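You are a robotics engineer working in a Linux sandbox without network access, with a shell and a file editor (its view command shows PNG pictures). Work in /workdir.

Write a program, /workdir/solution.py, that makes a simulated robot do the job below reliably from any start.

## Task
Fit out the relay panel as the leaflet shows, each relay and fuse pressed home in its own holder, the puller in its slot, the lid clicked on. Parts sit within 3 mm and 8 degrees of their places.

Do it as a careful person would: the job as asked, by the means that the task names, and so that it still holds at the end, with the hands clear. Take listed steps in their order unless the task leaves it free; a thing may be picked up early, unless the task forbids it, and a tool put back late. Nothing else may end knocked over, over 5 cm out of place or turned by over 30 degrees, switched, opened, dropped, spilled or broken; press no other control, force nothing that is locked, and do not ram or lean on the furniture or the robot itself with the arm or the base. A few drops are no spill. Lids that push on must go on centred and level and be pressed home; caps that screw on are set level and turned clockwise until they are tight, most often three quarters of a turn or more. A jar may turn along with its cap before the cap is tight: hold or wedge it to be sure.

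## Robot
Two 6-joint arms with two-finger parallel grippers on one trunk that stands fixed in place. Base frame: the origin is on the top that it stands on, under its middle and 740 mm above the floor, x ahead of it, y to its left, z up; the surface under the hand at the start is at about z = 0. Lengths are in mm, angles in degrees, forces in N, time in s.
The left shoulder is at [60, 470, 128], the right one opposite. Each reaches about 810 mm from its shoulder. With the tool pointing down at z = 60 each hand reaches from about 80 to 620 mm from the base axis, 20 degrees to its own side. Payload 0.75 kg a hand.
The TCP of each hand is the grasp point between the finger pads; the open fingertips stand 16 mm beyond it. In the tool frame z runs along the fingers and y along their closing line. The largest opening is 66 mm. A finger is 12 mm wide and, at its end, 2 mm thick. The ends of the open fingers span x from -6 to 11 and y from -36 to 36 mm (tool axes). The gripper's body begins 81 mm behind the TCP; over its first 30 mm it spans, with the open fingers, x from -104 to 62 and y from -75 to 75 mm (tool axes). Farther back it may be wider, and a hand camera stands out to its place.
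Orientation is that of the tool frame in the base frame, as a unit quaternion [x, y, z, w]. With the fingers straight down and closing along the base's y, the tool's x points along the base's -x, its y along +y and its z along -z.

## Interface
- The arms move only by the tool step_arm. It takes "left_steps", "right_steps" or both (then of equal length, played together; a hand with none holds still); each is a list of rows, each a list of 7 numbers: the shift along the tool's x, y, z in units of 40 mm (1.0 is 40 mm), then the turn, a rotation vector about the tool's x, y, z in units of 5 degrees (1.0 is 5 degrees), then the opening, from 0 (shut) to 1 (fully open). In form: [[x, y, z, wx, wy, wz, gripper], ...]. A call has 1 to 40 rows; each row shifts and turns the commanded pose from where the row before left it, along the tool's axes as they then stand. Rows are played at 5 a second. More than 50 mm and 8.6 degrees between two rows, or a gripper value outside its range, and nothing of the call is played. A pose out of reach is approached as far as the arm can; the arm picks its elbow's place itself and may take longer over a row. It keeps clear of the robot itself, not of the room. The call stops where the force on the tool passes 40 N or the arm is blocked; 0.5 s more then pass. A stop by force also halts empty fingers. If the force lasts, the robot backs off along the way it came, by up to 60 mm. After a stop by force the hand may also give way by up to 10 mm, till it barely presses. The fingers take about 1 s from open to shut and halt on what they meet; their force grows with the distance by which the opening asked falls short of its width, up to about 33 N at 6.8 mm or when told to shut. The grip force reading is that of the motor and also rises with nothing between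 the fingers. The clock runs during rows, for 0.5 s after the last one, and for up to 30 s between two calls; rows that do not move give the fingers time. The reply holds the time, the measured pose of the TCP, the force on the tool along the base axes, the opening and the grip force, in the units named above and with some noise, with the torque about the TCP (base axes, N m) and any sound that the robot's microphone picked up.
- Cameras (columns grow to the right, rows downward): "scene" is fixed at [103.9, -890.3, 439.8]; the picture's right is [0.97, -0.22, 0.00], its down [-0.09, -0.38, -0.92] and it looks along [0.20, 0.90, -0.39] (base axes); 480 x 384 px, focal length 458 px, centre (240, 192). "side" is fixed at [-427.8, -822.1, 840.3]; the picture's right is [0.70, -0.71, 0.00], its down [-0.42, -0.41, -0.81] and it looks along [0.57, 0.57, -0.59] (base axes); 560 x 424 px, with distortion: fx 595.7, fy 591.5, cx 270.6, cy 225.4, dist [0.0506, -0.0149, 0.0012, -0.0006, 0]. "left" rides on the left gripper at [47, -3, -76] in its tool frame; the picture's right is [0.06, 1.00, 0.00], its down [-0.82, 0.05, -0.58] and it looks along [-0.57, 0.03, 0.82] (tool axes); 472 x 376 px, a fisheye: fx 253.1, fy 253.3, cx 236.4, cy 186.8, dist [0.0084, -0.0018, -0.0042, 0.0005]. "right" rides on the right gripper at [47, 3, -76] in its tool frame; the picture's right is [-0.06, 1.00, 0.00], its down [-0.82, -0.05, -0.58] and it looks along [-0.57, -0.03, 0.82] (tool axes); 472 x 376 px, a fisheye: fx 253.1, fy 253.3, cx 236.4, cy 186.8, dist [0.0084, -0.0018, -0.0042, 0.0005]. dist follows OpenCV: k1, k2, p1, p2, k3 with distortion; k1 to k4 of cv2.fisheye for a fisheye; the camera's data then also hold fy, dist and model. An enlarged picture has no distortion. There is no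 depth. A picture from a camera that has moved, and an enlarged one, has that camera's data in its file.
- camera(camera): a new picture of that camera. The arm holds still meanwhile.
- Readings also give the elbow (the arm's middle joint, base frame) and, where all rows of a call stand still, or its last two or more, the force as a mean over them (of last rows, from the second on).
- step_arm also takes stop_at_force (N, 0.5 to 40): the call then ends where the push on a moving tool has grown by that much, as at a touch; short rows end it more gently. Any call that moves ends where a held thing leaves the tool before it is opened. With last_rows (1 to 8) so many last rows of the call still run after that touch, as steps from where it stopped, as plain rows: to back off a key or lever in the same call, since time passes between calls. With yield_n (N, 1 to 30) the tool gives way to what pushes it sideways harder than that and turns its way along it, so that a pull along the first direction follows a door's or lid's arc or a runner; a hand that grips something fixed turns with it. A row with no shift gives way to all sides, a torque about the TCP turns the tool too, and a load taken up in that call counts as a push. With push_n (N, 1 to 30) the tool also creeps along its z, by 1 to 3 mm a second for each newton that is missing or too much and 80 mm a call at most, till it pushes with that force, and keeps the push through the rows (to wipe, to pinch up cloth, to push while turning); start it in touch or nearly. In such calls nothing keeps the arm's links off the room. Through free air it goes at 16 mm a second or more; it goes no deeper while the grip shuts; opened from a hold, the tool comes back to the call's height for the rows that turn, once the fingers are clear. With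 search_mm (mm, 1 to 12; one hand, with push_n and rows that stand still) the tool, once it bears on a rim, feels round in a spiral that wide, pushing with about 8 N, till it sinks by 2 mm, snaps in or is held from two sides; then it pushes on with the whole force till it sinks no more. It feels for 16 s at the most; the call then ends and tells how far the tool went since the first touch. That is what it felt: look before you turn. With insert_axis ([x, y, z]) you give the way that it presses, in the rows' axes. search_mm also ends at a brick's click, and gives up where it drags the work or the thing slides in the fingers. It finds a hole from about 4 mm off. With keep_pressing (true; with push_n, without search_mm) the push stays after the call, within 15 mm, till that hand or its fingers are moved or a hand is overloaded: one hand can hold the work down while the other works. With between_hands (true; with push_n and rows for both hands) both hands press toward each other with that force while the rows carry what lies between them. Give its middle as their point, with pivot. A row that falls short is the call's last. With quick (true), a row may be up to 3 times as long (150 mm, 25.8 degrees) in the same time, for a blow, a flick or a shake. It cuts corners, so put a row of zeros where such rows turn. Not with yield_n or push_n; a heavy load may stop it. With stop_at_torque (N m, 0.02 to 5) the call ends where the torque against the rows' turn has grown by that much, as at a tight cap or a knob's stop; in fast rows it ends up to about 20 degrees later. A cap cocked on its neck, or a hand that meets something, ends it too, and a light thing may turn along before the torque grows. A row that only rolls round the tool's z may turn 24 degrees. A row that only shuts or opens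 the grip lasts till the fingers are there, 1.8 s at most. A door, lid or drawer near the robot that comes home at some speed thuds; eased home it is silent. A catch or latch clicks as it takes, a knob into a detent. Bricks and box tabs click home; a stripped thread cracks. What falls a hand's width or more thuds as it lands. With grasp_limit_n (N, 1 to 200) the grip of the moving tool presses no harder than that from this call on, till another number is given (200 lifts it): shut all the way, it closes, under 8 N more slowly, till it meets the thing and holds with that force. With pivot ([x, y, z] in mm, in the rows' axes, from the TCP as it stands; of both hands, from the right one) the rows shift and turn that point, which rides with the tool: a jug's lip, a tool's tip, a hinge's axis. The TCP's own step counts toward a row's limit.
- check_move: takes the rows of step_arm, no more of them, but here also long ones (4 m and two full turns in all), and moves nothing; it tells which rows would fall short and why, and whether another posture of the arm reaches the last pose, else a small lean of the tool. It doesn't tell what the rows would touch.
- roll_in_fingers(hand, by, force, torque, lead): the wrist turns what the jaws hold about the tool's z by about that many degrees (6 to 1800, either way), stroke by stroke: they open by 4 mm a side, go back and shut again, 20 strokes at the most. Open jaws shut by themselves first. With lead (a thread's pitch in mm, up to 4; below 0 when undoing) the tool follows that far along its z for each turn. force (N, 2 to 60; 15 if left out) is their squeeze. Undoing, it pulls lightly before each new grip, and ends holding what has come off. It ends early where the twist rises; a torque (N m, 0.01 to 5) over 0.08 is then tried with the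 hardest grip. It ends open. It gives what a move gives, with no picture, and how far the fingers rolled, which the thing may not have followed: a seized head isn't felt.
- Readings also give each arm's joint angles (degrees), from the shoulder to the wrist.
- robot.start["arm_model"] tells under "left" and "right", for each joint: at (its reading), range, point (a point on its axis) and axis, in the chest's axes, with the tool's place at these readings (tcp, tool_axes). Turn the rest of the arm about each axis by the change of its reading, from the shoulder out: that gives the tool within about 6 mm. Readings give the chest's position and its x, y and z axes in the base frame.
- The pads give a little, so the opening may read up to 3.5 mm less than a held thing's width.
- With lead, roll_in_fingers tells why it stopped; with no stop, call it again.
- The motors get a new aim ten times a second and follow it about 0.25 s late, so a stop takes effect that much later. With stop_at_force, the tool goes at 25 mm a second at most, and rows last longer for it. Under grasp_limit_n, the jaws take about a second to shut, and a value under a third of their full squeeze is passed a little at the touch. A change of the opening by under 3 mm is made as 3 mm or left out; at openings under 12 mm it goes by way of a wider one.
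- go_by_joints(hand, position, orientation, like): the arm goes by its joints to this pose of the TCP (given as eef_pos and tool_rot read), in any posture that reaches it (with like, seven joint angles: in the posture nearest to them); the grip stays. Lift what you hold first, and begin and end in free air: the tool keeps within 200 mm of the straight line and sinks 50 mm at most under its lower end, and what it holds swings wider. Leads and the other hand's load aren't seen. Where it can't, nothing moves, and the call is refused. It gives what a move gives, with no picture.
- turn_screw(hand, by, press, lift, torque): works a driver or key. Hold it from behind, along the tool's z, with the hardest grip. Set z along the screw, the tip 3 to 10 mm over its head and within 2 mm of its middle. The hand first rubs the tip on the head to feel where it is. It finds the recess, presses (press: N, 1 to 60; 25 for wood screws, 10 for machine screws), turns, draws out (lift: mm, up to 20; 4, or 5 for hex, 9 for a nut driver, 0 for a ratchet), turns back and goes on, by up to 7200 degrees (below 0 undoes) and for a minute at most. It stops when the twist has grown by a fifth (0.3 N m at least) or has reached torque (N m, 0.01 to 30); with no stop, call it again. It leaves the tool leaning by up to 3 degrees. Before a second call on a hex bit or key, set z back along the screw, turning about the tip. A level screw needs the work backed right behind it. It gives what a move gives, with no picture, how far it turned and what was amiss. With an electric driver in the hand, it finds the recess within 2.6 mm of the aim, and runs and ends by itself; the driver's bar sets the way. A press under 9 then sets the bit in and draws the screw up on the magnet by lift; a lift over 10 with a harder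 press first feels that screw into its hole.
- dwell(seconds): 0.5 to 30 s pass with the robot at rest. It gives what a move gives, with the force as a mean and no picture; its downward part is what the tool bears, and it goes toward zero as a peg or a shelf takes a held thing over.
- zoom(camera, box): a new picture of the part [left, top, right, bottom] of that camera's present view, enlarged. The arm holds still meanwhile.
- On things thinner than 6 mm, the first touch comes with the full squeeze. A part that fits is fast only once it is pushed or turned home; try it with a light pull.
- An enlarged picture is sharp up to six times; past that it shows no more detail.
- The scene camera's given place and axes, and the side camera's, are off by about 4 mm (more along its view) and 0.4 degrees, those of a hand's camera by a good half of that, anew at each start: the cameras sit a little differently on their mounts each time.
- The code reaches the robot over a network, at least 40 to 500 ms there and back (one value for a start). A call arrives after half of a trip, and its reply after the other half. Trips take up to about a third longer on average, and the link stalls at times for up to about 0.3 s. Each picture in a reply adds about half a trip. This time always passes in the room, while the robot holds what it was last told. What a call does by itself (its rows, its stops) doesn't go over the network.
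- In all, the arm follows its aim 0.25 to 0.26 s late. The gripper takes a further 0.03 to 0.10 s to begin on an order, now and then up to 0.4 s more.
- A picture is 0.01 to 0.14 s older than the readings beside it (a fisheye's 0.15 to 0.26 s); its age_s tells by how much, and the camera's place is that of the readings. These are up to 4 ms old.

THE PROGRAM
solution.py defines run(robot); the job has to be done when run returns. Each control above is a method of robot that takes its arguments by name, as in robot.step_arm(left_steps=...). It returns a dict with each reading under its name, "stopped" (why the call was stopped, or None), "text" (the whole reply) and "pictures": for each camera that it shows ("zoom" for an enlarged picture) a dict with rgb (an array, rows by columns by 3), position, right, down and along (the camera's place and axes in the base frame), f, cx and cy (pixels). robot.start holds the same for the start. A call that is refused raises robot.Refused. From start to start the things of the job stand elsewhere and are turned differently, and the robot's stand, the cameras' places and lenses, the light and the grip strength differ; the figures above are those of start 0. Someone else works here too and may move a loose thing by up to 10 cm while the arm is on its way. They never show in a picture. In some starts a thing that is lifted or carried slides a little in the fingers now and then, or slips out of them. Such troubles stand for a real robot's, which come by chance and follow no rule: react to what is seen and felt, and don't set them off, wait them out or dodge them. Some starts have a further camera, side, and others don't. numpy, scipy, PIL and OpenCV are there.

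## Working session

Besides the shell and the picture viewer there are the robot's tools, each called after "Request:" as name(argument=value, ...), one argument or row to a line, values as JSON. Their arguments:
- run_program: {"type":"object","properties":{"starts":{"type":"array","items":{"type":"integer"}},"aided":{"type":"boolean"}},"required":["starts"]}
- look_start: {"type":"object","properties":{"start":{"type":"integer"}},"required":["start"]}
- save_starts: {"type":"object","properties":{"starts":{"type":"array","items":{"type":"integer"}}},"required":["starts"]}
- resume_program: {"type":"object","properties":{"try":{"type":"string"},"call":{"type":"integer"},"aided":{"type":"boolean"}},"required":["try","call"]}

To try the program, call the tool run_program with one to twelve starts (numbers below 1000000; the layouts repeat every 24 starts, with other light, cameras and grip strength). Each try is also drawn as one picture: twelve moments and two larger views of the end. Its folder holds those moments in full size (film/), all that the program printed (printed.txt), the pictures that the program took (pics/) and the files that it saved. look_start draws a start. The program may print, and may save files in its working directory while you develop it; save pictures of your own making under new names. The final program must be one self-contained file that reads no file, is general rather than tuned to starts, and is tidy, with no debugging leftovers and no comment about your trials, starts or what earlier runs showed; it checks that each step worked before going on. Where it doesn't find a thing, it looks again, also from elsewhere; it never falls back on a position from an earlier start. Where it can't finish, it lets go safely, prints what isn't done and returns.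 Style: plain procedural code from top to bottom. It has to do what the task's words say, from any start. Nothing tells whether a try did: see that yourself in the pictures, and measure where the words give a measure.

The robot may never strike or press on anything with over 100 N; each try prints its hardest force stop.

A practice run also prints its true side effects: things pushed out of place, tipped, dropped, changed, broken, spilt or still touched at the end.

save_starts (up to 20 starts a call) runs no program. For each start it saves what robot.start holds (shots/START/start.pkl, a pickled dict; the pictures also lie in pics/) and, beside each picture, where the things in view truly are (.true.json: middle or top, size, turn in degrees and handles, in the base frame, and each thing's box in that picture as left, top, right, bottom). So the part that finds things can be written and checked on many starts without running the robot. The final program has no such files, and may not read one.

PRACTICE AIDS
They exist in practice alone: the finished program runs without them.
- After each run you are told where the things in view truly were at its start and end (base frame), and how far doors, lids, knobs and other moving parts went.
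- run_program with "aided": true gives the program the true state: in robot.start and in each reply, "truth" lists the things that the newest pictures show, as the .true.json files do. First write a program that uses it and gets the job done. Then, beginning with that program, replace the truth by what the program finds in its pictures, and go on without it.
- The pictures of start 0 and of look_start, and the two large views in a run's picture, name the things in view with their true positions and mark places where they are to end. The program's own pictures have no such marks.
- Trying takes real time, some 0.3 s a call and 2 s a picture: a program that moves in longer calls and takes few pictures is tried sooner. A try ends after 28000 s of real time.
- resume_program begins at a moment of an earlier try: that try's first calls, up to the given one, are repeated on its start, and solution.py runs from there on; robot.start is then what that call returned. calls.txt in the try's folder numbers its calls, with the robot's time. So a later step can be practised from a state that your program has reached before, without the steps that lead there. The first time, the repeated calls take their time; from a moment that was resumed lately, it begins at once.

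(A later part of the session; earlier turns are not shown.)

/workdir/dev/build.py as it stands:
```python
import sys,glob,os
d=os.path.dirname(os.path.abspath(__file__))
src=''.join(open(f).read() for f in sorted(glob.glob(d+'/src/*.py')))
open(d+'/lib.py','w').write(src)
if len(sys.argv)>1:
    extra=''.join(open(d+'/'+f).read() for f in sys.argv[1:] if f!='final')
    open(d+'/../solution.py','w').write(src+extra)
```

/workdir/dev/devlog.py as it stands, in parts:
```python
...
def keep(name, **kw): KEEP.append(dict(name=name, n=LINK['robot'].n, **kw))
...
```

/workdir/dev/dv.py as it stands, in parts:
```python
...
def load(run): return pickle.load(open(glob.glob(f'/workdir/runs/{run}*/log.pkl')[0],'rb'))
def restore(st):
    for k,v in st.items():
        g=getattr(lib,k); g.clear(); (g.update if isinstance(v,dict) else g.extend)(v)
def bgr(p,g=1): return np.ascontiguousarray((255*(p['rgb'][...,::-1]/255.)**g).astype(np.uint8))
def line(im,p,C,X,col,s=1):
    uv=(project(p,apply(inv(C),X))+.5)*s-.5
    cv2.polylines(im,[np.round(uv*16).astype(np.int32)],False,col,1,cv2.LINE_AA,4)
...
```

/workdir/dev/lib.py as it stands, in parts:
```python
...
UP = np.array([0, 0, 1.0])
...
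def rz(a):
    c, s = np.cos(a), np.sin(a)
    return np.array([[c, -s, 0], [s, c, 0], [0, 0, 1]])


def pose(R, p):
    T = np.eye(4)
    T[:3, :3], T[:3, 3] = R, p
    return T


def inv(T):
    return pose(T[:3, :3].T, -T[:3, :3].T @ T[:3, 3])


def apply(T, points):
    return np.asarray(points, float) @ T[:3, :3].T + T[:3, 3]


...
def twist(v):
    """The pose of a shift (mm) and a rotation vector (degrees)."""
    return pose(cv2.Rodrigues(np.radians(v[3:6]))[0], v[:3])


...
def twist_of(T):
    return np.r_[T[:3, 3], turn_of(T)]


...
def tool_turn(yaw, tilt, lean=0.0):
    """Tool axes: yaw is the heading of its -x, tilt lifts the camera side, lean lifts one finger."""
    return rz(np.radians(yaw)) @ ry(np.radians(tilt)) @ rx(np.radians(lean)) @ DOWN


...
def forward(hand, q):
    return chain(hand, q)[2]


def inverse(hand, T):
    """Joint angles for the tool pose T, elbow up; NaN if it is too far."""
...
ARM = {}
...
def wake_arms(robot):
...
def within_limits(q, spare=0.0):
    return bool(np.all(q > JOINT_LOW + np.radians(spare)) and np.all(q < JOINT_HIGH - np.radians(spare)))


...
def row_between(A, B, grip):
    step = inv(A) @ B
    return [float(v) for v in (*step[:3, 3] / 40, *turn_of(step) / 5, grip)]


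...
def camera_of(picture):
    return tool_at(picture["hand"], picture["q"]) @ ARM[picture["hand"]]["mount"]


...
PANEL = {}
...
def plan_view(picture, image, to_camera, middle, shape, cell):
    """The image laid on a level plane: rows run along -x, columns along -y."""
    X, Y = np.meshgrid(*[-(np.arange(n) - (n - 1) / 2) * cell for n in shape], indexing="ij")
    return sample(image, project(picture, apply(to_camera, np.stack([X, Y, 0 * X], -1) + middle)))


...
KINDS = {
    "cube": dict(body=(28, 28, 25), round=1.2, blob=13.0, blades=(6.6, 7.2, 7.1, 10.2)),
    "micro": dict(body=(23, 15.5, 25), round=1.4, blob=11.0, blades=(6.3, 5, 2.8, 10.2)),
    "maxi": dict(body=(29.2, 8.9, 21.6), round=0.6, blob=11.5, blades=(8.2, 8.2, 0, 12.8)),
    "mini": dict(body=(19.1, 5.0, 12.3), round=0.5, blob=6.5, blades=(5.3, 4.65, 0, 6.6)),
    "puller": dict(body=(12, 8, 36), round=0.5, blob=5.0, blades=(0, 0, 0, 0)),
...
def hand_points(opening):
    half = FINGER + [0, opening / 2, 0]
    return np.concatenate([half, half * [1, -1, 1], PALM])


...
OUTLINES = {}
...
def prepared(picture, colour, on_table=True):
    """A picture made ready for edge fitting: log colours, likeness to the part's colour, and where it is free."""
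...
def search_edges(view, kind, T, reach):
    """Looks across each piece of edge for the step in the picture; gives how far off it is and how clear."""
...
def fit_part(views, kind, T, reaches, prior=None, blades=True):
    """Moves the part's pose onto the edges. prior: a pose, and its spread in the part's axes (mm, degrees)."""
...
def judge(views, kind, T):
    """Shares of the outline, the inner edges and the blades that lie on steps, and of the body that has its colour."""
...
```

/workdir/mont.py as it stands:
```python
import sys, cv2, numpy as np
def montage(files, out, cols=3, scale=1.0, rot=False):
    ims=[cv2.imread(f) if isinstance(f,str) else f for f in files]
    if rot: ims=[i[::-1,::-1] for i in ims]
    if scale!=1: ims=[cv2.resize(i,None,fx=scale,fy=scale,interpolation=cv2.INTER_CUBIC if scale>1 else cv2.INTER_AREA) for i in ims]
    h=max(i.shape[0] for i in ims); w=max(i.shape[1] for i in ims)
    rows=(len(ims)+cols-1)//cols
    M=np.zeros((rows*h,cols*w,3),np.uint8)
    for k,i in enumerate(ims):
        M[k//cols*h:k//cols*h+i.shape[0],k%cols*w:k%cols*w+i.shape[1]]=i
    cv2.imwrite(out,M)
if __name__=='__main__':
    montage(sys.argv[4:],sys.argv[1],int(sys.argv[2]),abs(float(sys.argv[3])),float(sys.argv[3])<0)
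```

Request:
resume_program(
  try="012_start0",
  call=136,
)

```text
start 0: the program ran to its end; ended at 279 s after 24 calls; force stops 0; side effects: none; picture: runs/023_start0/film.png
truly, at the start (base frame, mm): fuse puller middle [253.0, 169.0, 22.0], turned -90.0 degrees; black relay middle [113.0, -308.0, 14.0], turned 94.0 degrees; yellow relay middle [329.0, -166.0, 20.0], turned -77.0 degrees; grey relay middle [150.0, 24.0, 14.0], turned 129.0 degrees; small brown relay middle [443.0, -183.0, 8.0], turned -4.0 degrees; small blue relay middle [378.0, -448.0, 8.0], turned -29.0 degrees; large blue fuse middle [412.0, -346.0, 4.0], turned -99.0 degrees; large orange fuse middle [163.0, -374.0, 4.0], turned -78.0 degrees; large red fuse middle [375.0, -227.0, 4.0], turned 143.0 degrees; large green fuse middle [399.0, -100.0, 4.0], turned -52.0 degrees; small orange fuse middle [279.0, 383.0, 3.0], turned -108.0 degrees; small red fuse middle [122.0, 339.0, 3.0], turned -132.0 degrees; small blue fuse middle [420.0, 13.0, 3.0], turned 62.0 degrees; small yellow fuse middle [107.0, 131.0, 3.0], turned 59.0 degrees; small red fuse middle [172.0, -122.0, 3.0], turned -139.0 degrees; small green fuse middle [454.0, -97.0, 3.0], turned 70.0 degrees
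truly, at the end (base frame, mm): fuse puller middle [253.0, 169.0, 22.0], turned -90.0 degrees; black relay middle [113.0, -308.0, 14.0], turned 94.0 degrees; yellow relay middle [329.0, -166.0, 20.0], turned -77.0 degrees; grey relay middle [150.0, 24.0, 14.0], turned 129.0 degrees; small brown relay middle [443.0, -183.0, 8.0], turned -4.0 degrees; small blue relay middle [378.0, -448.0, 8.0], turned -29.0 degrees; large blue fuse middle [412.0, -346.0, 4.0], turned -99.0 degrees; large orange fuse middle [163.0, -374.0, 4.0], turned -78.0 degrees; large red fuse middle [375.0, -227.0, 4.0], turned 143.0 degrees; large green fuse middle [399.0, -100.0, 4.0], turned -52.0 degrees; small orange fuse middle [279.0, 383.0, 3.0], turned -108.0 degrees; small red fuse middle [122.0, 339.0, 3.0], turned -132.0 degrees; small blue fuse middle [420.0, 13.0, 3.0], turned 62.0 degrees; small yellow fuse middle [107.0, 131.0, 3.0], turned 59.0 degrees; small red fuse middle [172.0, -122.0, 3.0], turned -139.0 degrees; small green fuse middle [454.0, -97.0, 3.0], turned 70.0 degrees
170.8 -374 -78 [ 41. -24. 159.   0.  45. 119.] right hand would fall short: row 2 (row 2: the arm would meet the robot's body; short by 85.0 mm and 0.0 degrees; no clear posture reaches the last pose from here)
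170.8 -374 102 [ 41. -24. 159.   0.  45. -61.] right hand would fall short: row 2 (row 2: the arm would meet the robot's body; short by 85.0 mm and 0.0 degrees; no clear posture reaches the last pose from here)
190 -374 -78 [ 36. -20. 156.   0.  44. 114.] right hand would fall short: row 2 (row 2: the arm would meet the robot's body; short by 61.0 mm and 0.0 degrees; no clear posture reaches the last pose from here; it does with the tool turned by [-6.0, 29.0, 0.0] degrees about the base axes)
210 -374 -78 [ 33. -17. 153.   0.  44. 111.] {'stopped': None, 'right hand would fall short': "row 2 (row 2: the arm would meet the robot's body; short by 31.0 mm and 0.0 degrees; no clear posture reaches the last pose from here; it does with the tool turned by [-3.0, 15.0, 0.0] degrees about the base axes)"}
170.8 -374 12 [ 41. -24. 159.   0.  45.  29.] right hand would fall short: row 2 (row 2: the arm would meet the robot's body; short by 54.0 mm and 0.0 degrees; no clear posture reaches the last pose from here; it does with the tool turned by [-3.0, 15.0, 0.0] degrees about the base axes)
170.8 -374 -168 [  41.  -24.  159.    0.   45. -151.] right hand would fall short: row 1, 2 (row 1: joint 6 at its end (1 is at the shoulder); short by 28.0 mm and 24.0 degrees; no clear posture reaches the last pose from here; it does with the tool turned by [-3.0, 15.0, 0.0] degrees about the base axes)
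calls 24 clock 278.0 real 42 cpu 1
```

```bash
cd /workdir/dev; cat > m8.py <<'E'
from dv import *
D=load('023'); restore(D['keep'][-1]['st']); L=pickle.load(open('lid0.pkl','rb')); ims=[]
def bx(im,p,F,h,z0,z1,col,s):
    C=camera_of(p); c=np.array([[1,1],[1,-1],[-1,-1],[-1,1],[1,1]])*h
    for z in(z0,z1): line(im,p,C,apply(F,np.c_[c,[z]*5]),col,s)
    for k in c[:4]: line(im,p,C,apply(F,[[*k,z0],[*k,z1]]),col,s)
for i,k in enumerate(D['keep'][:-1]):
    p=k['pic']; s=380/p['rgb'].shape[0]; im=cv2.resize(bgr(p,.7),None,fx=s,fy=s,interpolation=cv2.INTER_AREA)
    if i<5: bx(im,p,L,(67,115),0,40,(0,255,0),s); bx(im,p,L,(5,30),40,62,(255,255,0),s)
    else: bx(im,p,PANEL['pose'],(65,113),-28,0,(0,255,0),s)
    ims.append(im)
cv2.imwrite('/tmp/a.png',np.vstack([np.hstack(ims[:4]),np.hstack(ims[4:8])]))
E
python3 m8.py
```

```text
(no output)
```

View /tmp/a.png

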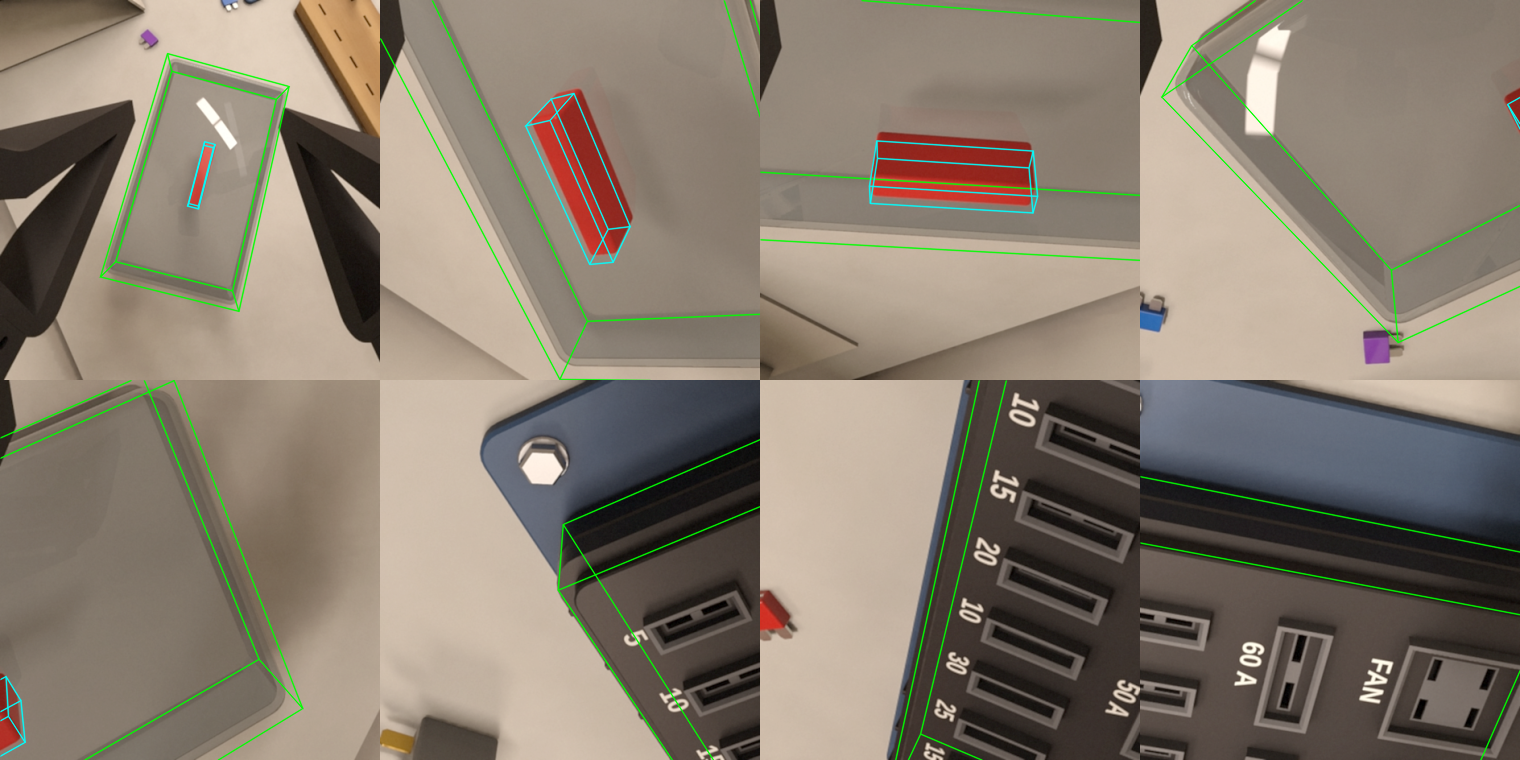

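```bash
cd /workdir/dev; cat > e14.py <<'E'
def main(robot):
    wake_arms(robot); rng=np.random.default_rng(0); hand='right'; C=ARM[hand]['command']; X=[]
    while len(X)<420:
        near=len(X)<300
        r=rng.uniform(100,250) if near else rng.uniform(250,600); a=np.radians(rng.uniform(-30,74) if near else rng.uniform(55,88))
        T=pose(tool_turn(rng.uniform(0,360),rng.uniform(-56,45)*(rng.random()<.75)),[60+r*np.cos(a),-470+r*np.sin(a),rng.uniform(12,60) if rng.random()<.7 else rng.uniform(60,250)])
        q=inverse(hand,T)
        if not within_limits(q): continue
        q0=ARM[hand]['q']; P=[C]+[forward(hand,q0+(q-q0)*s) for s in np.linspace(.2,1,5)]
        t=robot.check_move(right_steps=[row_between(A,B,.5) for A,B in zip(P,P[1:])])['text']; X.append((q,t))
    keep('X',X=X); print(X[0][1],[x[1] for x in X if 'short' not in x[1]][:1])
E
python3 build.py devlog.py e14.py
cat > m9.py <<'E'
from dv import *
import lib
D=load('023'); restore(D['keep'][-1]['st']); L=pickle.load(open('lid0.pkl','rb')); ARM['left']['tint']=np.array([1.12,.99,.88])
V=[prepared(k['pic'],'red') for k in D['keep'][:3]]
dims=np.array([60,10,22.]); T=L@pose(rz(np.pi/2),[0,0,36])
for it in range(6):
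    KINDS['lid']=dict(body=tuple(dims),round=1.0,blades=(0,0,0,0)); OUTLINES.pop('lid',None)
    T=fit_part(V,'lid',T,(4,2,1) if it==0 else (1.5,1))
    f=[search_edges(v,'lid',T,1.5) for v in V]; e={k:np.concatenate([x[k] for x in f]) for k in f[0]}; m=e['rim']&(e['length']>0)
    sg=np.sign(e['middle']-UP*dims[2]/2)*(np.abs(e['middle']-UP*dims[2]/2)>dims/2-1.5)
    A=np.c_[e['out']*sg/2,e['out']][m]; d=np.linalg.lstsq(A,e['offset'][m],rcond=None)[0]; dims+=d[:3]; T=T@twist([d[3],d[4],d[5]-d[2]/2,0,0,0])
print(dims,twist_of(inv(L)@T@twist([0,0,0,0,0,-90])),judge(V,'lid',T))
ims=[]
def pv(p,F,mid,shape,cell):
    im=np.uint8(np.clip(plan_view(p,bgr(p,.55).astype(np.float32),inv(camera_of(p))@F,mid,shape,cell),0,255)); return im
K=D['keep']; F=pose(rz(np.arctan2(T[1,0],T[0,0])-np.pi/2),[T[0,3],T[1,3],0])
for p,F_,mid in((K[3]['pic'],F,(-60,108,0)),(K[4]['pic'],F,(60,-108,0)),(K[5]['pic'],PANEL['pose'],(-60,108,0)),(K[7]['pic'],PANEL['pose'],(0,108,0))):
    im=pv(p,F_,mid,(301,301),.1); print(apply(inv(F_),camera_of(p)[:3,3])-mid)
    for k in range(0,301,10): cv2.line(im,(k,148-(k%50==0)*4),(k,152),(0,255,0)); cv2.line(im,(148-(k%50==0)*4,k),(152,k),(0,255,0))
    ims.append(im)
cv2.imwrite('/tmp/a.png',np.hstack(ims))
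E
python3 m9.py
```

```text
[59.77 11.   25.15] [-0.47  0.51 34.4   0.21  3.41 -0.67] [0.5  0.22 0.   0.99]
[163.79 -85.2  198.3 ]
[ 36.04  39.52 215.49]
[ 63.83 115.53 169.07]
[-23.99 130.03 168.93]
```

Request:
run_program(
  starts=[0],
)

```text
start 0: the program ran to its end; ended at 36 s after 420 calls; force stops 0; side effects: none; picture: runs/024_start0/film.png
truly, at the start (base frame, mm): fuse puller middle [253.0, 169.0, 22.0], turned -90.0 degrees; black relay middle [113.0, -308.0, 14.0], turned 94.0 degrees; yellow relay middle [329.0, -166.0, 20.0], turned -77.0 degrees; grey relay middle [150.0, 24.0, 14.0], turned 129.0 degrees; small brown relay middle [443.0, -183.0, 8.0], turned -4.0 degrees; small blue relay middle [378.0, -448.0, 8.0], turned -29.0 degrees; large blue fuse middle [412.0, -346.0, 4.0], turned -99.0 degrees; large orange fuse middle [163.0, -374.0, 4.0], turned -78.0 degrees; large red fuse middle [375.0, -227.0, 4.0], turned 143.0 degrees; large green fuse middle [399.0, -100.0, 4.0], turned -52.0 degrees; small orange fuse middle [279.0, 383.0, 3.0], turned -108.0 degrees; small red fuse middle [122.0, 339.0, 3.0], turned -132.0 degrees; small blue fuse middle [420.0, 13.0, 3.0], turned 62.0 degrees; small yellow fuse middle [107.0, 131.0, 3.0], turned 59.0 degrees; small red fuse middle [172.0, -122.0, 3.0], turned -139.0 degrees; small green fuse middle [454.0, -97.0, 3.0], turned 70.0 degrees
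truly, at the end (base frame, mm): fuse puller middle [253.0, 169.0, 22.0], turned -90.0 degrees; black relay middle [113.0, -308.0, 14.0], turned 94.0 degrees; yellow relay middle [329.0, -166.0, 20.0], turned -77.0 degrees; grey relay middle [150.0, 24.0, 14.0], turned 129.0 degrees; small brown relay middle [443.0, -183.0, 8.0], turned -4.0 degrees; small blue relay middle [378.0, -448.0, 8.0], turned -29.0 degrees; large blue fuse middle [412.0, -346.0, 4.0], turned -99.0 degrees; large orange fuse middle [163.0, -374.0, 4.0], turned -78.0 degrees; large red fuse middle [375.0, -227.0, 4.0], turned 143.0 degrees; large green fuse middle [399.0, -100.0, 4.0], turned -52.0 degrees; small orange fuse middle [279.0, 383.0, 3.0], turned -108.0 degrees; small red fuse middle [122.0, 339.0, 3.0], turned -132.0 degrees; small blue fuse middle [420.0, 13.0, 3.0], turned 62.0 degrees; small yellow fuse middle [107.0, 131.0, 3.0], turned 59.0 degrees; small red fuse middle [172.0, -122.0, 3.0], turned -139.0 degrees; small green fuse middle [454.0, -97.0, 3.0], turned 70.0 degrees
every row is in reach ['every row is in reach']
calls 420 clock 0 real 111 cpu 1
```

View /tmp/a.png

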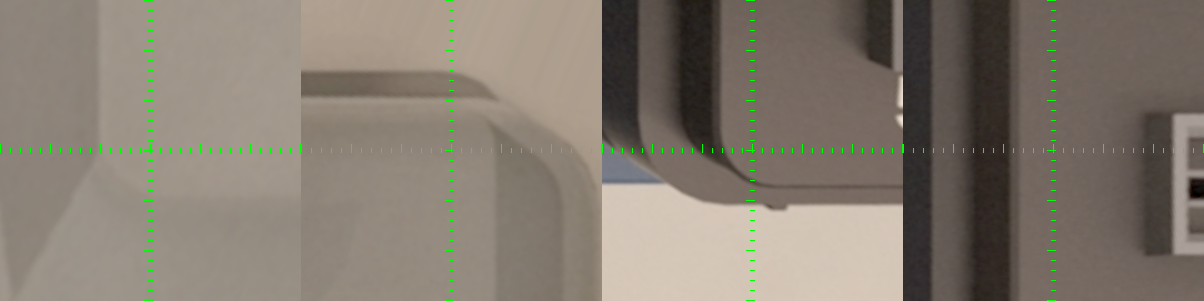

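```bash
cd /workdir/dev; cat > m10.py <<'E'
from dv import *
import re
X=load('024')['keep'][0]['X']; Q=np.array([x[0] for x in X])
def bad(t):
    m=re.search(r'short: row ([\d, ]+)',t); return bool(m) and '5' in m.group(1)
B=np.array([bad(x[1]) for x in X]); print(B[:300].mean(),B[300:].mean(),{re.sub(r'[\d.-]+','',x[1].split('(')[1])[:50] for x in X if '(' in x[1]})
for x,b in list(zip(X,B))[300:]:
    if b: print(np.degrees(x[0]).round(),forward('right',x[0])[:3,3].round(),x[1][25:130])
P=hand_points(33); T=[forward('right',q) for q in Q[:300]]; b=B[:300]; res=[]
def segd(p,h): return np.hypot(np.hypot(p[...,0]-60,p[...,1]+470),np.maximum(p[...,2]-h,0))
def best(d,name):
    o=np.sort(d); e=[(np.sum(b&(d>t))+np.sum(~b&(d<=t)),t) for t in o]; res.append((min(e),name,'safe',d[b].max().round(),'lost',np.sum(~b&(d<=d[b].max()))))
for h in(0,40,80,128,170):
    best(np.array([segd(apply(t,P),h).min() for t in T]),f'pts{h}')
    for z in(0,-40,-80,-100,-130,-200):
        for x in(0,-20,-40): best(np.array([segd(apply(t,[x,0,z]),h) for t in T]),f'pt{h},{x},{z}')
        best(np.array([segd(apply(t,[[0,0,16],[0,0,z/2],[0,0,z]]),h).min() for t in T]),f'ax{h},{z}')
for r in sorted(res)[:6]: print(r)
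print([r for r in res if r[1].startswith('pts')])
E
python3 m10.py; sed -i 's/T=fit_part(V,.lid.,T,(4,2,1) if it==0 else (1.5,1))/T=fit_part(V,"lid",T,(4,2,1) if it==0 else (1.5,1),(L@pose(rz(np.pi\/2),[0,0,T[2,3]]),[8,8,8,.05,.05,8]))/' m9.py; python3 m9.py | head -1
```

```text
0.29333333333333333 0.025 {'row : the arm would meet the other arm; short by  ', "row : the arm would meet the robot's body; short b"}
[70. 54. 41.  0. 85. 39.] [260.  72.  27.] rt: row 4, 5 (row 4: the arm would meet the other arm; short by 53.0 mm and 5.0 degrees; another posture 
[  69.   51.   44.    8.   98. -149.] [220.  28.  51.] rt: row 5 (row 5: the arm would meet the other arm; short by 43.0 mm and 32.0 degrees; another posture of
[  69.   51.   43.    0.   86. -109.] [263.  64.  49.] rt: row 4, 5 (row 4: the arm would meet the other arm; short by 32.0 mm and 19.0 degrees; another posture
((np.int64(20), np.float64(169.09394649373985)), 'pt40,-20,-40', 'safe', np.float64(234.0), 'lost', np.int64(131))
((np.int64(20), np.float64(181.81229648904252)), 'pt0,-20,-40', 'safe', np.float64(244.0), 'lost', np.int64(117))
((np.int64(21), np.float64(127.70044744091346)), 'pts0', 'safe', np.float64(148.0), 'lost', np.int64(39))
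((np.int64(21), np.float64(174.07418911987259)), 'pt40,0,-40', 'safe', np.float64(225.0), 'lost', np.int64(114))
((np.int64(21), np.float64(188.5500339700318)), 'pt0,0,-40', 'safe', np.float64(232.0), 'lost', np.int64(101))
((np.int64(23), np.float64(91.4993404569377)), 'pts80', 'safe', np.float64(126.0), 'lost', np.int64(65))
[((np.int64(21), np.float64(127.70044744091346)), 'pts0', 'safe', np.float64(148.0), 'lost', np.int64(39)), ((np.int64(24), np.float64(111.87341650993004)), 'pts40', 'safe', np.float64(134.0), 'lost', np.int64(46)), ((np.int64(23), np.float64(91.4993404569377)), 'pts80', 'safe', np.float64(126.0), 'lost', np.int64(65)), ((np.int64(27), np.float64(84.17204760927324)), 'pts128', 'safe', np.float64(126.0), 'lost', np.int64(83)), ((np.int64(37), np.float64(84.08763501187981)), 'pts170', 'safe', np.float64(126.0), 'lost', np.int64(95))]
[59.74 11.58 23.57] [ 0.35  0.43 35.36  0.    0.01 -0.79] [0.51 0.21 0.   0.99]
```

```bash
cd /workdir/dev; ls; wc -l src/*; cat build.py; cat devlog.py
```

```text
ba.pkl
ba.py
ba2.py
base.py
build.py
cam.py
col.py
cs.pkl
devlog.py
dv.py
e1.py
e10.py
e11.py
e12.py
e13.py
e14.py
e2.py
e3.py
e4.py
e5.py
e6.py
e7.py
e8.py
e9.py
fake.py
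kin.py
lib.py
lid0.pkl
m1.py
m10.py
m2.py
m3.py
m4.py
m5.py
m6.py
m7.py
m8.py
m9.py
maps.pkl
p2.py
reg0.pkl
reg0.py
src
st.pkl
stiff.py
t1.py
t1s.py
t2.py
t3.py
t3a.py
t4.py
t5.py
t6.py
t7.py
t8.py
t9.py
  155 src/10_geom.py
  196 src/20_arm.py
  155 src/30_panel.py
   59 src/35_kinds.py
  205 src/40_room.py
  189 src/50_survey.py
  237 src/55_fit.py
  188 src/60_look.py
  144 src/65_plan.py
  273 src/70_insert.py
   69 src/90_main.py
 1870 total
import sys,glob,os
d=os.path.dirname(os.path.abspath(__file__))
src=''.join(open(f).read() for f in sorted(glob.glob(d+'/src/*.py')))
clean=''.join(l for l in src.splitlines(True) if not l.rstrip().endswith('# dev'))
open(d+'/lib.py','w').write(clean)
if len(sys.argv)>1:
    open(d+'/../solution.py','w').write(clean if sys.argv[1]=='final' else src+''.join(open(d+'/'+f).read() for f in sys.argv[1:]))

import pickle, time, os, traceback
np.set_printoptions(precision=1, suppress=True, linewidth=200)
class Proxy:
    def __init__(s, robot):
        s.r = robot; s.start = robot.start; s.Refused = robot.Refused; s.log = []; s.n = 0; s.clock = 0
    def __getattr__(s, name):
        f = getattr(s.r, name)
        def call(**kw):
            s.n += 1
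            r = f(**kw)
            s.log.append(dict(n=s.n, name=name, kw=kw, r={k: v for k, v in r.items() if k != 'pictures'}))
            s.last = r; s.clock = r.get('clock', s.clock)
            if r.get('stopped') or 'out of reach' in r['text']: say('STOP', list(kw)[0], r.get('stopped'), r['text'][:150].replace('\n',' '))
            for l in r['text'].split('\n'):
                if 'sound' in l or 'heard' in l: say('SOUND', l)
            return r
        return call
KEEP = []
def say(*a):
    r = LINK['robot']; open('trace.txt', 'a').write(' '.join([f'{r.n}/{r.clock:.0f}'] + [f'{x:.2f}' if isinstance(x, (float, np.floating)) else str(x) for x in a]) + '\n')
def keep(name, **kw):
    for p in kw.get('pics', []) + [kw['pic']] * ('pic' in kw):
        if 'jpg' not in p: p['jpg'] = cv2.imencode('.jpg', p['rgb'], [1, 95])[1]
    slim = lambda p: {k: v for k, v in p.items() if k != 'rgb'}
    if 'pics' in kw: kw['pics'] = [slim(p) for p in kw['pics']]
    if 'pic' in kw: kw['pic'] = slim(kw['pic'])
    with open('keep.pkl', 'ab') as f: pickle.dump(dict(name=name, n=LINK['robot'].n, **kw), f)
def state(): return pickle.loads(pickle.dumps(dict(ARM=ARM, PANEL={k: v for k, v in PANEL.items() if k not in ('marks', 'whole', 'sights')}, ROOM=ROOM, PARTS=PARTS, MAP={k: v.astype(np.float16) if k in ('colours', 'edges') else v for k, v in MAP.items()})))
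def mark(index):
    say('=====', index, HOLDERS[index][0] if index is not None else 'lid'); keep('mark', index=index, st=state())
def restore(st):
    draw_panel()
    for k, v in st.items():
        if k == 'PARTS': PARTS[:] = v
        else: globals()[k].update({a: b.astype(np.float32) if getattr(b, 'dtype', 0) == np.float16 else b for a, b in v.items()})
def kept(folder):
    with open(folder + '/keep.pkl', 'rb') as f:
        while True:
            try: yield pickle.load(f)
            except EOFError: return
def resume_at(robot, folder, index):
    LINK.update(robot=robot, heard=0); restore([k for k in kept('/workdir/runs/' + folder) if k['name'] == 'mark' and k['index'] == index][0]['st']); note(robot.start)
    for h in HANDS: resync(h)
real_run = run
def run(robot):
    p = Proxy(robot); t = time.time(); c = time.process_time()
    try: globals().get('main', real_run)(p)
    except Exception: print(traceback.format_exc()[-900:]); say('CRASH', traceback.format_exc()[-900:])
    finally:
        pickle.dump(dict(log=p.log), open('log.pkl', 'wb'))
        print('calls', p.n, 'clock', round(p.clock), 'real', round(time.time() - t), 'cpu', round(time.process_time() - c))
```

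```bash
cd /workdir/dev; cat src/10_geom* src/20_arm*
```

```text
import cv2
import numpy as np
from scipy import ndimage
from scipy.optimize import least_squares
from scipy.spatial.transform import Rotation

# ---------------------------------------------------------------- geometry

HANDS = ("right", "left")
SIDE = {"left": 1.0, "right": -1.0}
UPPER_ARM, UPPER_BEND, FOREARM, WRIST_TO_TCP = 305.94, np.radians(11.31), 300.0, 199.75
JOINT_LOW = np.radians([-100, -98, 32, -168, 16, -168])
JOINT_HIGH = np.radians([74.5, 65, 171, 168, 120, 168])
TIP = np.array([0, 0, 16.0])
LENS = np.array([47.0, 0, -76])
DOWN = np.diag([-1.0, 1, -1])
UP = np.array([0, 0, 1.0])


def rx(a):
    c, s = np.cos(a), np.sin(a)
    return np.array([[1, 0, 0], [0, c, -s], [0, s, c]])


def ry(a):
    c, s = np.cos(a), np.sin(a)
    return np.array([[c, 0, s], [0, 1, 0], [-s, 0, c]])


def rz(a):
    c, s = np.cos(a), np.sin(a)
    return np.array([[c, -s, 0], [s, c, 0], [0, 0, 1]])


def pose(R, p):
    T = np.eye(4)
    T[:3, :3], T[:3, 3] = R, p
    return T


def inv(T):
    return pose(T[:3, :3].T, -T[:3, :3].T @ T[:3, 3])


def apply(T, points):
    return np.asarray(points, float) @ T[:3, :3].T + T[:3, 3]


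def shifted(T, by):
    return pose(T[:3, :3], T[:3, 3] + by)


def twist(v):
    """The pose of a shift (mm) and a rotation vector (degrees)."""
    return pose(cv2.Rodrigues(np.radians(v[3:6]))[0], v[:3])


def twist_about(point, v):
    T = twist(v)
    return shifted(T, point - T[:3, :3] @ point)


def turn_of(R):
    """The rotation vector of R in degrees."""
    return np.degrees(cv2.Rodrigues(np.ascontiguousarray(R[:3, :3]))[0][:, 0])


def twist_of(T):
    return np.r_[T[:3, 3], turn_of(T)]


def between(A, B, share):
    turn = twist(np.r_[0, 0, 0, turn_of(A[:3, :3].T @ B[:3, :3]) * share])
    return shifted(A @ turn, (B[:3, 3] - A[:3, 3]) * share)


def tool_turn(yaw, tilt, lean=0.0):
    """Tool axes: yaw is the heading of its -x, tilt lifts the camera side, lean lifts one finger."""
    return rz(np.radians(yaw)) @ ry(np.radians(tilt)) @ rx(np.radians(lean)) @ DOWN


def shoulder(hand):
    return np.array([60, 470 * SIDE[hand], 128.0])


def chain(hand, q):
    """The joints' axes, a point on each, and the tool's pose."""
    m = -SIDE[hand]
    waist = rz(m * q[0])
    fore = waist @ ry(q[1] + q[2])
    root = shoulder(hand)
    elbow = root + (waist @ ry(q[1] + UPPER_BEND))[:, 2] * UPPER_ARM
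    wrist = elbow + fore[:, 2] * FOREARM
    rolled = fore @ rz(m * q[3])
    R = rolled @ ry(q[4]) @ rz(m * q[5])
    axes = np.array([m * UP, waist[:, 1], waist[:, 1], m * fore[:, 2], rolled[:, 1], m * R[:, 2]])
    return axes, np.array([root, root, elbow, wrist, wrist, wrist]), pose(R, wrist + R[:, 2] * WRIST_TO_TCP)


def forward(hand, q):
    return chain(hand, q)[2]


def inverse(hand, T):
    """Joint angles for the tool pose T, elbow up; NaN if it is too far."""
    m = -SIDE[hand]
    w = T[:3, 3] - T[:3, 2] * WRIST_TO_TCP - shoulder(hand)
    c = (w @ w - UPPER_ARM ** 2 - FOREARM ** 2) / (2 * UPPER_ARM * FOREARM)
    if abs(c) > 1:
        return np.full(6, np.nan)
    waist, bend = np.arctan2(w[1], w[0]), np.arccos(c)
    upper = np.arctan2(np.hypot(w[0], w[1]), w[2]) - np.arctan2(FOREARM * np.sin(bend), UPPER_ARM + FOREARM * c)
    M = (rz(waist) @ ry(upper + bend)).T @ T[:3, :3]
    return np.array([m * waist, upper - UPPER_BEND, bend + UPPER_BEND, m * np.arctan2(M[1, 2], M[0, 2]),
                     np.arccos(np.clip(M[2, 2], -1, 1)), m * np.arctan2(M[2, 1], -M[2, 0])])


def lever(hand, q, point):
    """How a point of the tool moves with each joint (3 x 6, mm per radian)."""
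    axes, roots, _ = chain(hand, q)
    return np.cross(axes, point - roots).T


def project(picture, points):
    """Pixels of points given in the camera's own frame."""
    X = np.asarray(points, float)
    k = picture.get("dist")
    if picture.get("model") == "fisheye":
        r = np.hypot(X[..., 0], X[..., 1]) + 1e-9
        t = np.arctan2(r, X[..., 2])
        t2 = t * t
        s = t * (1 + t2 * (k[0] + t2 * (k[1] + t2 * (k[2] + t2 * k[3])))) / r
        x, y = X[..., 0] * s, X[..., 1] * s
    else:
        z = np.maximum(X[..., 2], 1e-3)
        x, y = X[..., 0] / z, X[..., 1] / z
    return np.stack([picture["cx"] - 0.5 + picture["f"] * x,
                     picture["cy"] - 0.5 + picture.get("fy", picture["f"]) * y], -1)


def sample(image, pixels):
    uv = pixels.astype(np.float32)
    return cv2.remap(image, uv[..., 0], uv[..., 1], cv2.INTER_LINEAR, borderMode=cv2.BORDER_REPLICATE)


def inside(picture, pixels, margin=0):
    rows, columns = picture["rgb"].shape[:2]
    u, v = pixels[..., 0], pixels[..., 1]
    return (u >= margin) & (u <= columns - 1 - margin) & (v >= margin) & (v <= rows - 1 - margin)


def stated_camera(picture):
    u, _, v = np.linalg.svd(np.stack([picture["right"], picture["down"], picture["along"]], 1))
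    return pose(u @ v, picture["position"])


# ---------------------------------------------------------------- arms
# Poses are true ones. The errors of each arm's joints, camera mount and foot are learned from the
# panel, and each joint trails its command by a sag and a friction band that are fed forward.

STIFFNESS = np.array([110, 250, 150, 45, 75, 15.0])
ERROR_SPREAD = np.array([3, 3, 3, 3, 3, 3, 2.5, 2.5, 2.5, 0.35, 0.35, 0.35, 4, 4, 3, 0.3, 0.3, 0.01])
ARM = {}
LINK = {}


def read_pose(reply, hand):
    return pose(Rotation.from_quat(reply[hand + "_tool_rot"]).as_matrix(), reply[hand + "_eef_pos"])


def note(reply):
    for hand in HANDS:
        arm = ARM[hand]
        arm["q"] = inverse(hand, read_pose(reply, hand))
        arm["width"] = reply[hand + "_grip_width"]
        arm["force"] = np.array(reply.get(hand + "_mean force", reply[hand + "_contact_force"]))
    LINK["heard"] += reply["text"].lower().count("click")
    return reply


def wake_arms(robot):
    LINK.update(robot=robot, heard=0)
    for hand in HANDS:
        T = read_pose(robot.start, hand)
        ARM[hand] = dict(command=T, aim=inverse(hand, T), way=np.zeros(6), bias=np.zeros(6), grip=1.0,
                         lens=robot.start["pictures"][hand], camera=inv(T) @ stated_camera(robot.start["pictures"][hand]))
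        set_errors(hand, np.zeros(18))
    note(robot.start)


def set_errors(hand, errors):
    ARM[hand].update(errors=errors, offsets=np.radians(errors[:6]), foot=twist_about(shoulder(hand), errors[12:]),
                     mount=twist_about(LENS, errors[6:12]) @ ARM[hand]["camera"])


def joints_for(hand, T):
    return inverse(hand, inv(ARM[hand]["foot"]) @ T) - ARM[hand]["offsets"]


def tool_at(hand, q=None):
    return ARM[hand]["foot"] @ forward(hand, (ARM[hand]["q"] if q is None else q) + ARM[hand]["offsets"])


def within_limits(q, spare=0.0):
    return bool(np.all(q > JOINT_LOW + np.radians(spare)) and np.all(q < JOINT_HIGH - np.radians(spare)))


def lag(hand, q, way):
    """How far the command has to lead the joints when they last moved the given way."""
    axes, roots, T = chain(hand, q)
    load = np.zeros(6)
    for mass, place, carried_by in ((1.0, roots[3] + 100 * T[:3, 2], 6), (0.8, roots[3], 3), (0.5, roots[2], 2)):
        load[:carried_by] += mass * 9.81e-3 * (np.cross(axes, place - roots) @ -UP)[:carried_by]
    sag = -load * [0, 0.06, 0.08, 0.45, 0.4, 0]
    band = np.array([0.24, 0.065 * abs(load[1]), 0.42, 0.12, 0.13, 0.22])
    return np.radians(sag + band * way) + ARM[hand]["bias"]


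def row_between(A, B, grip):
    step = inv(A) @ B
    return [float(v) for v in (*step[:3, 3] / 40, *turn_of(step) / 5, grip)]


def resync(hand):
    """Makes the arm's command known again by giving it an absolute one at the place where it stands."""
    arm = ARM[hand]
    q = np.clip(arm["q"] + lag(hand, arm["q"], 0.0), JOINT_LOW, JOINT_HIGH)
    T = forward(hand, q)
    note(LINK["robot"].go_by_joints(hand=hand, position=T[:3, 3].tolist(),
                                    orientation=Rotation.from_matrix(T[:3, :3]).as_quat().tolist(),
                                    like=np.degrees(np.insert(q, 2, 0)).tolist()))
    arm.update(command=T, aim=arm["q"], way=np.zeros(6))


def play(hand, commands, rest=0, **options):
    """Sends commanded poses as rows; tells whether all were played."""
    arm = ARM[hand]
    commands = list(commands) + [commands[-1] if len(commands) else arm["command"]] * rest
    for first in range(0, len(commands), 40):
        part = [arm["command"]] + commands[first:first + 40]
        rows = [row_between(A, B, arm["grip"]) for A, B in zip(part, part[1:])]
        reply = note(LINK["robot"].step_arm(**{hand + "_steps": rows}, **options))
        arm["command"] = part[-1]
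        if reply["stopped"] or "out of reach" in reply["text"]:
            arm.update(command=read_pose(reply, hand), aim=arm["q"], way=np.zeros(6))
            return False
    return True


def follow(hand, path, rest=1, free=True, push=None, **options):
    """Runs along joint angles, one row each. In free air the lag that is left over is learned."""
    arm = ARM[hand]
    if not np.all(np.isfinite(path)):
        return False
    commands = []
    last = arm["q"] if free else arm["aim"]
    for k, q in enumerate(path):
        moved = np.abs(q - last) > np.radians(0.03)
        arm["way"] = np.where(moved, np.sign(q - last), arm["way"])
        last = np.where(moved, q, last)
        extra = 0.0 if push is None else push * (k + 1) / len(path)
        commands.append(forward(hand, q + lag(hand, q, arm["way"]) + extra))
    arm["aim"] = path[-1]
    smooth, previous = [], arm["command"]
    for T in commands:
        step = inv(previous) @ T
        count = int(max(np.linalg.norm(step[:3, 3]) / 49, np.linalg.norm(turn_of(step)) / 8.5)) + 1
        smooth += [between(previous, T, (i + 1) / count) for i in range(count)]
        previous = T
    done = play(hand, smooth, rest, **options)
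    if done and free:
        arm["bias"] = np.clip(arm["bias"] + 0.8 * (path[-1] - arm["q"]), -0.02, 0.02)
    return done


def joint_path(hand, start, goal, step=36.0, turn=6.8):
    """Rows along a straight line in joint space, slowing toward the end."""
    shares = np.linspace(0, 1, 13)
    poses = [forward(hand, start + (goal - start) * s) for s in shares]
    rows = np.cumsum([0] + [max(np.linalg.norm(B[:3, 3] - A[:3, 3]) / step, np.linalg.norm(turn_of(inv(A) @ B)) / turn,
                                1e-6) for A, B in zip(poses, poses[1:])])
    marks = np.linspace(0, rows[-1], int(rows[-1] + 0.4) + 2)[1:]
    if rows[-1] > 1.5:
        marks = np.insert(marks, -1, marks[-1] - 0.25)
    return [start + (goal - start) * s for s in np.interp(marks, rows, shares)]


def line_path(hand, start, goal, step=15.0):
    count = int(max(np.linalg.norm(goal[:3, 3] - start[:3, 3]) / step, np.linalg.norm(turn_of(inv(start) @ goal)) / 5)) + 1
    return [joints_for(hand, between(start, goal, (i + 1) / count)) for i in range(count)]


def go_line(hand, T, step=15.0, **options):
    return follow(hand, line_path(hand, tool_at(hand), T, step), **options)


def miss(hand, T, point=TIP):
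    return apply(tool_at(hand), point) - apply(T, point)


def nudge(hand, T, point, down, lead=0.0):
    """One small step: down by so much, and sideways toward where a point of the tool belongs."""
    command = shifted(ARM[hand]["command"], np.r_[np.clip(-0.6 * miss(hand, T, point)[:2], -1.5, 1.5), -down])
    joints = inverse(hand, command) + lead
    return bool(np.all(np.isfinite(joints))) and play(hand, [forward(hand, joints)])


def creep(hand, T, point, height, within, stride=3.5):
    """Lowers a point of the tool in small steps till it stands so high over its place; tells whether it got there."""
    first, sent = miss(hand, T, point)[2], 0.0
    for _ in range(int(abs(first - height) / stride) + 12):
        off = miss(hand, T, point)
        if off[2] - height < 0.5 and np.all(np.abs(off[:2]) < within):
            return True
        down = np.clip(0.7 * (off[2] - height), -0.3, stride)
        if sent - (first - off[2]) > 6 or not nudge(hand, T, point, down):
            return False
        sent += down
    return bool(np.all(np.abs(miss(hand, T, point) - UP * height) < 2.0))


def pressing(hand, q, point, force):
    """The lead of the joints that makes a point of the tool press straight down with a force."""
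    return lever(hand, q, apply(forward(hand, q), point)).T @ (-UP * force) / 1000 / STIFFNESS


def set_grip(hand, opening, rest=1, **options):
    """Opens the fingers to so many mm."""
    ARM[hand]["grip"] = float(np.clip(opening / 66.0, 0, 1))
    play(hand, [], rest, **options)
    return ARM[hand]["width"]


def camera_of(picture):
    return tool_at(picture["hand"], picture["q"]) @ ARM[picture["hand"]]["mount"]


def photo(hand, target=None, span=None):
    """A picture of the hand's camera: all of it, or enlarged to so many mm around a point."""
    robot, arm = LINK["robot"], ARM[hand]
    if target is None:
        picture = robot.camera(camera=hand)["pictures"][hand]
    else:
        point = apply(inv(tool_at(hand) @ arm["mount"]), target)
        rows, columns = arm["lens"]["rgb"].shape[:2]
        half = int(np.clip(arm["lens"]["f"] * span / np.linalg.norm(point) / 2, 36, 150))
        u, v = np.clip(project(arm["lens"], point), half, [columns - half, rows - half]).astype(int).tolist()
        picture = robot.zoom(camera=hand, box=[u - half, v - half, u + half, v + half])["pictures"]["zoom"]
    arm["q"] = inverse(hand, stated_camera(picture) @ inv(arm["camera"]))
    return dict(picture, hand=hand, q=arm["q"], opening=arm["width"])
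```

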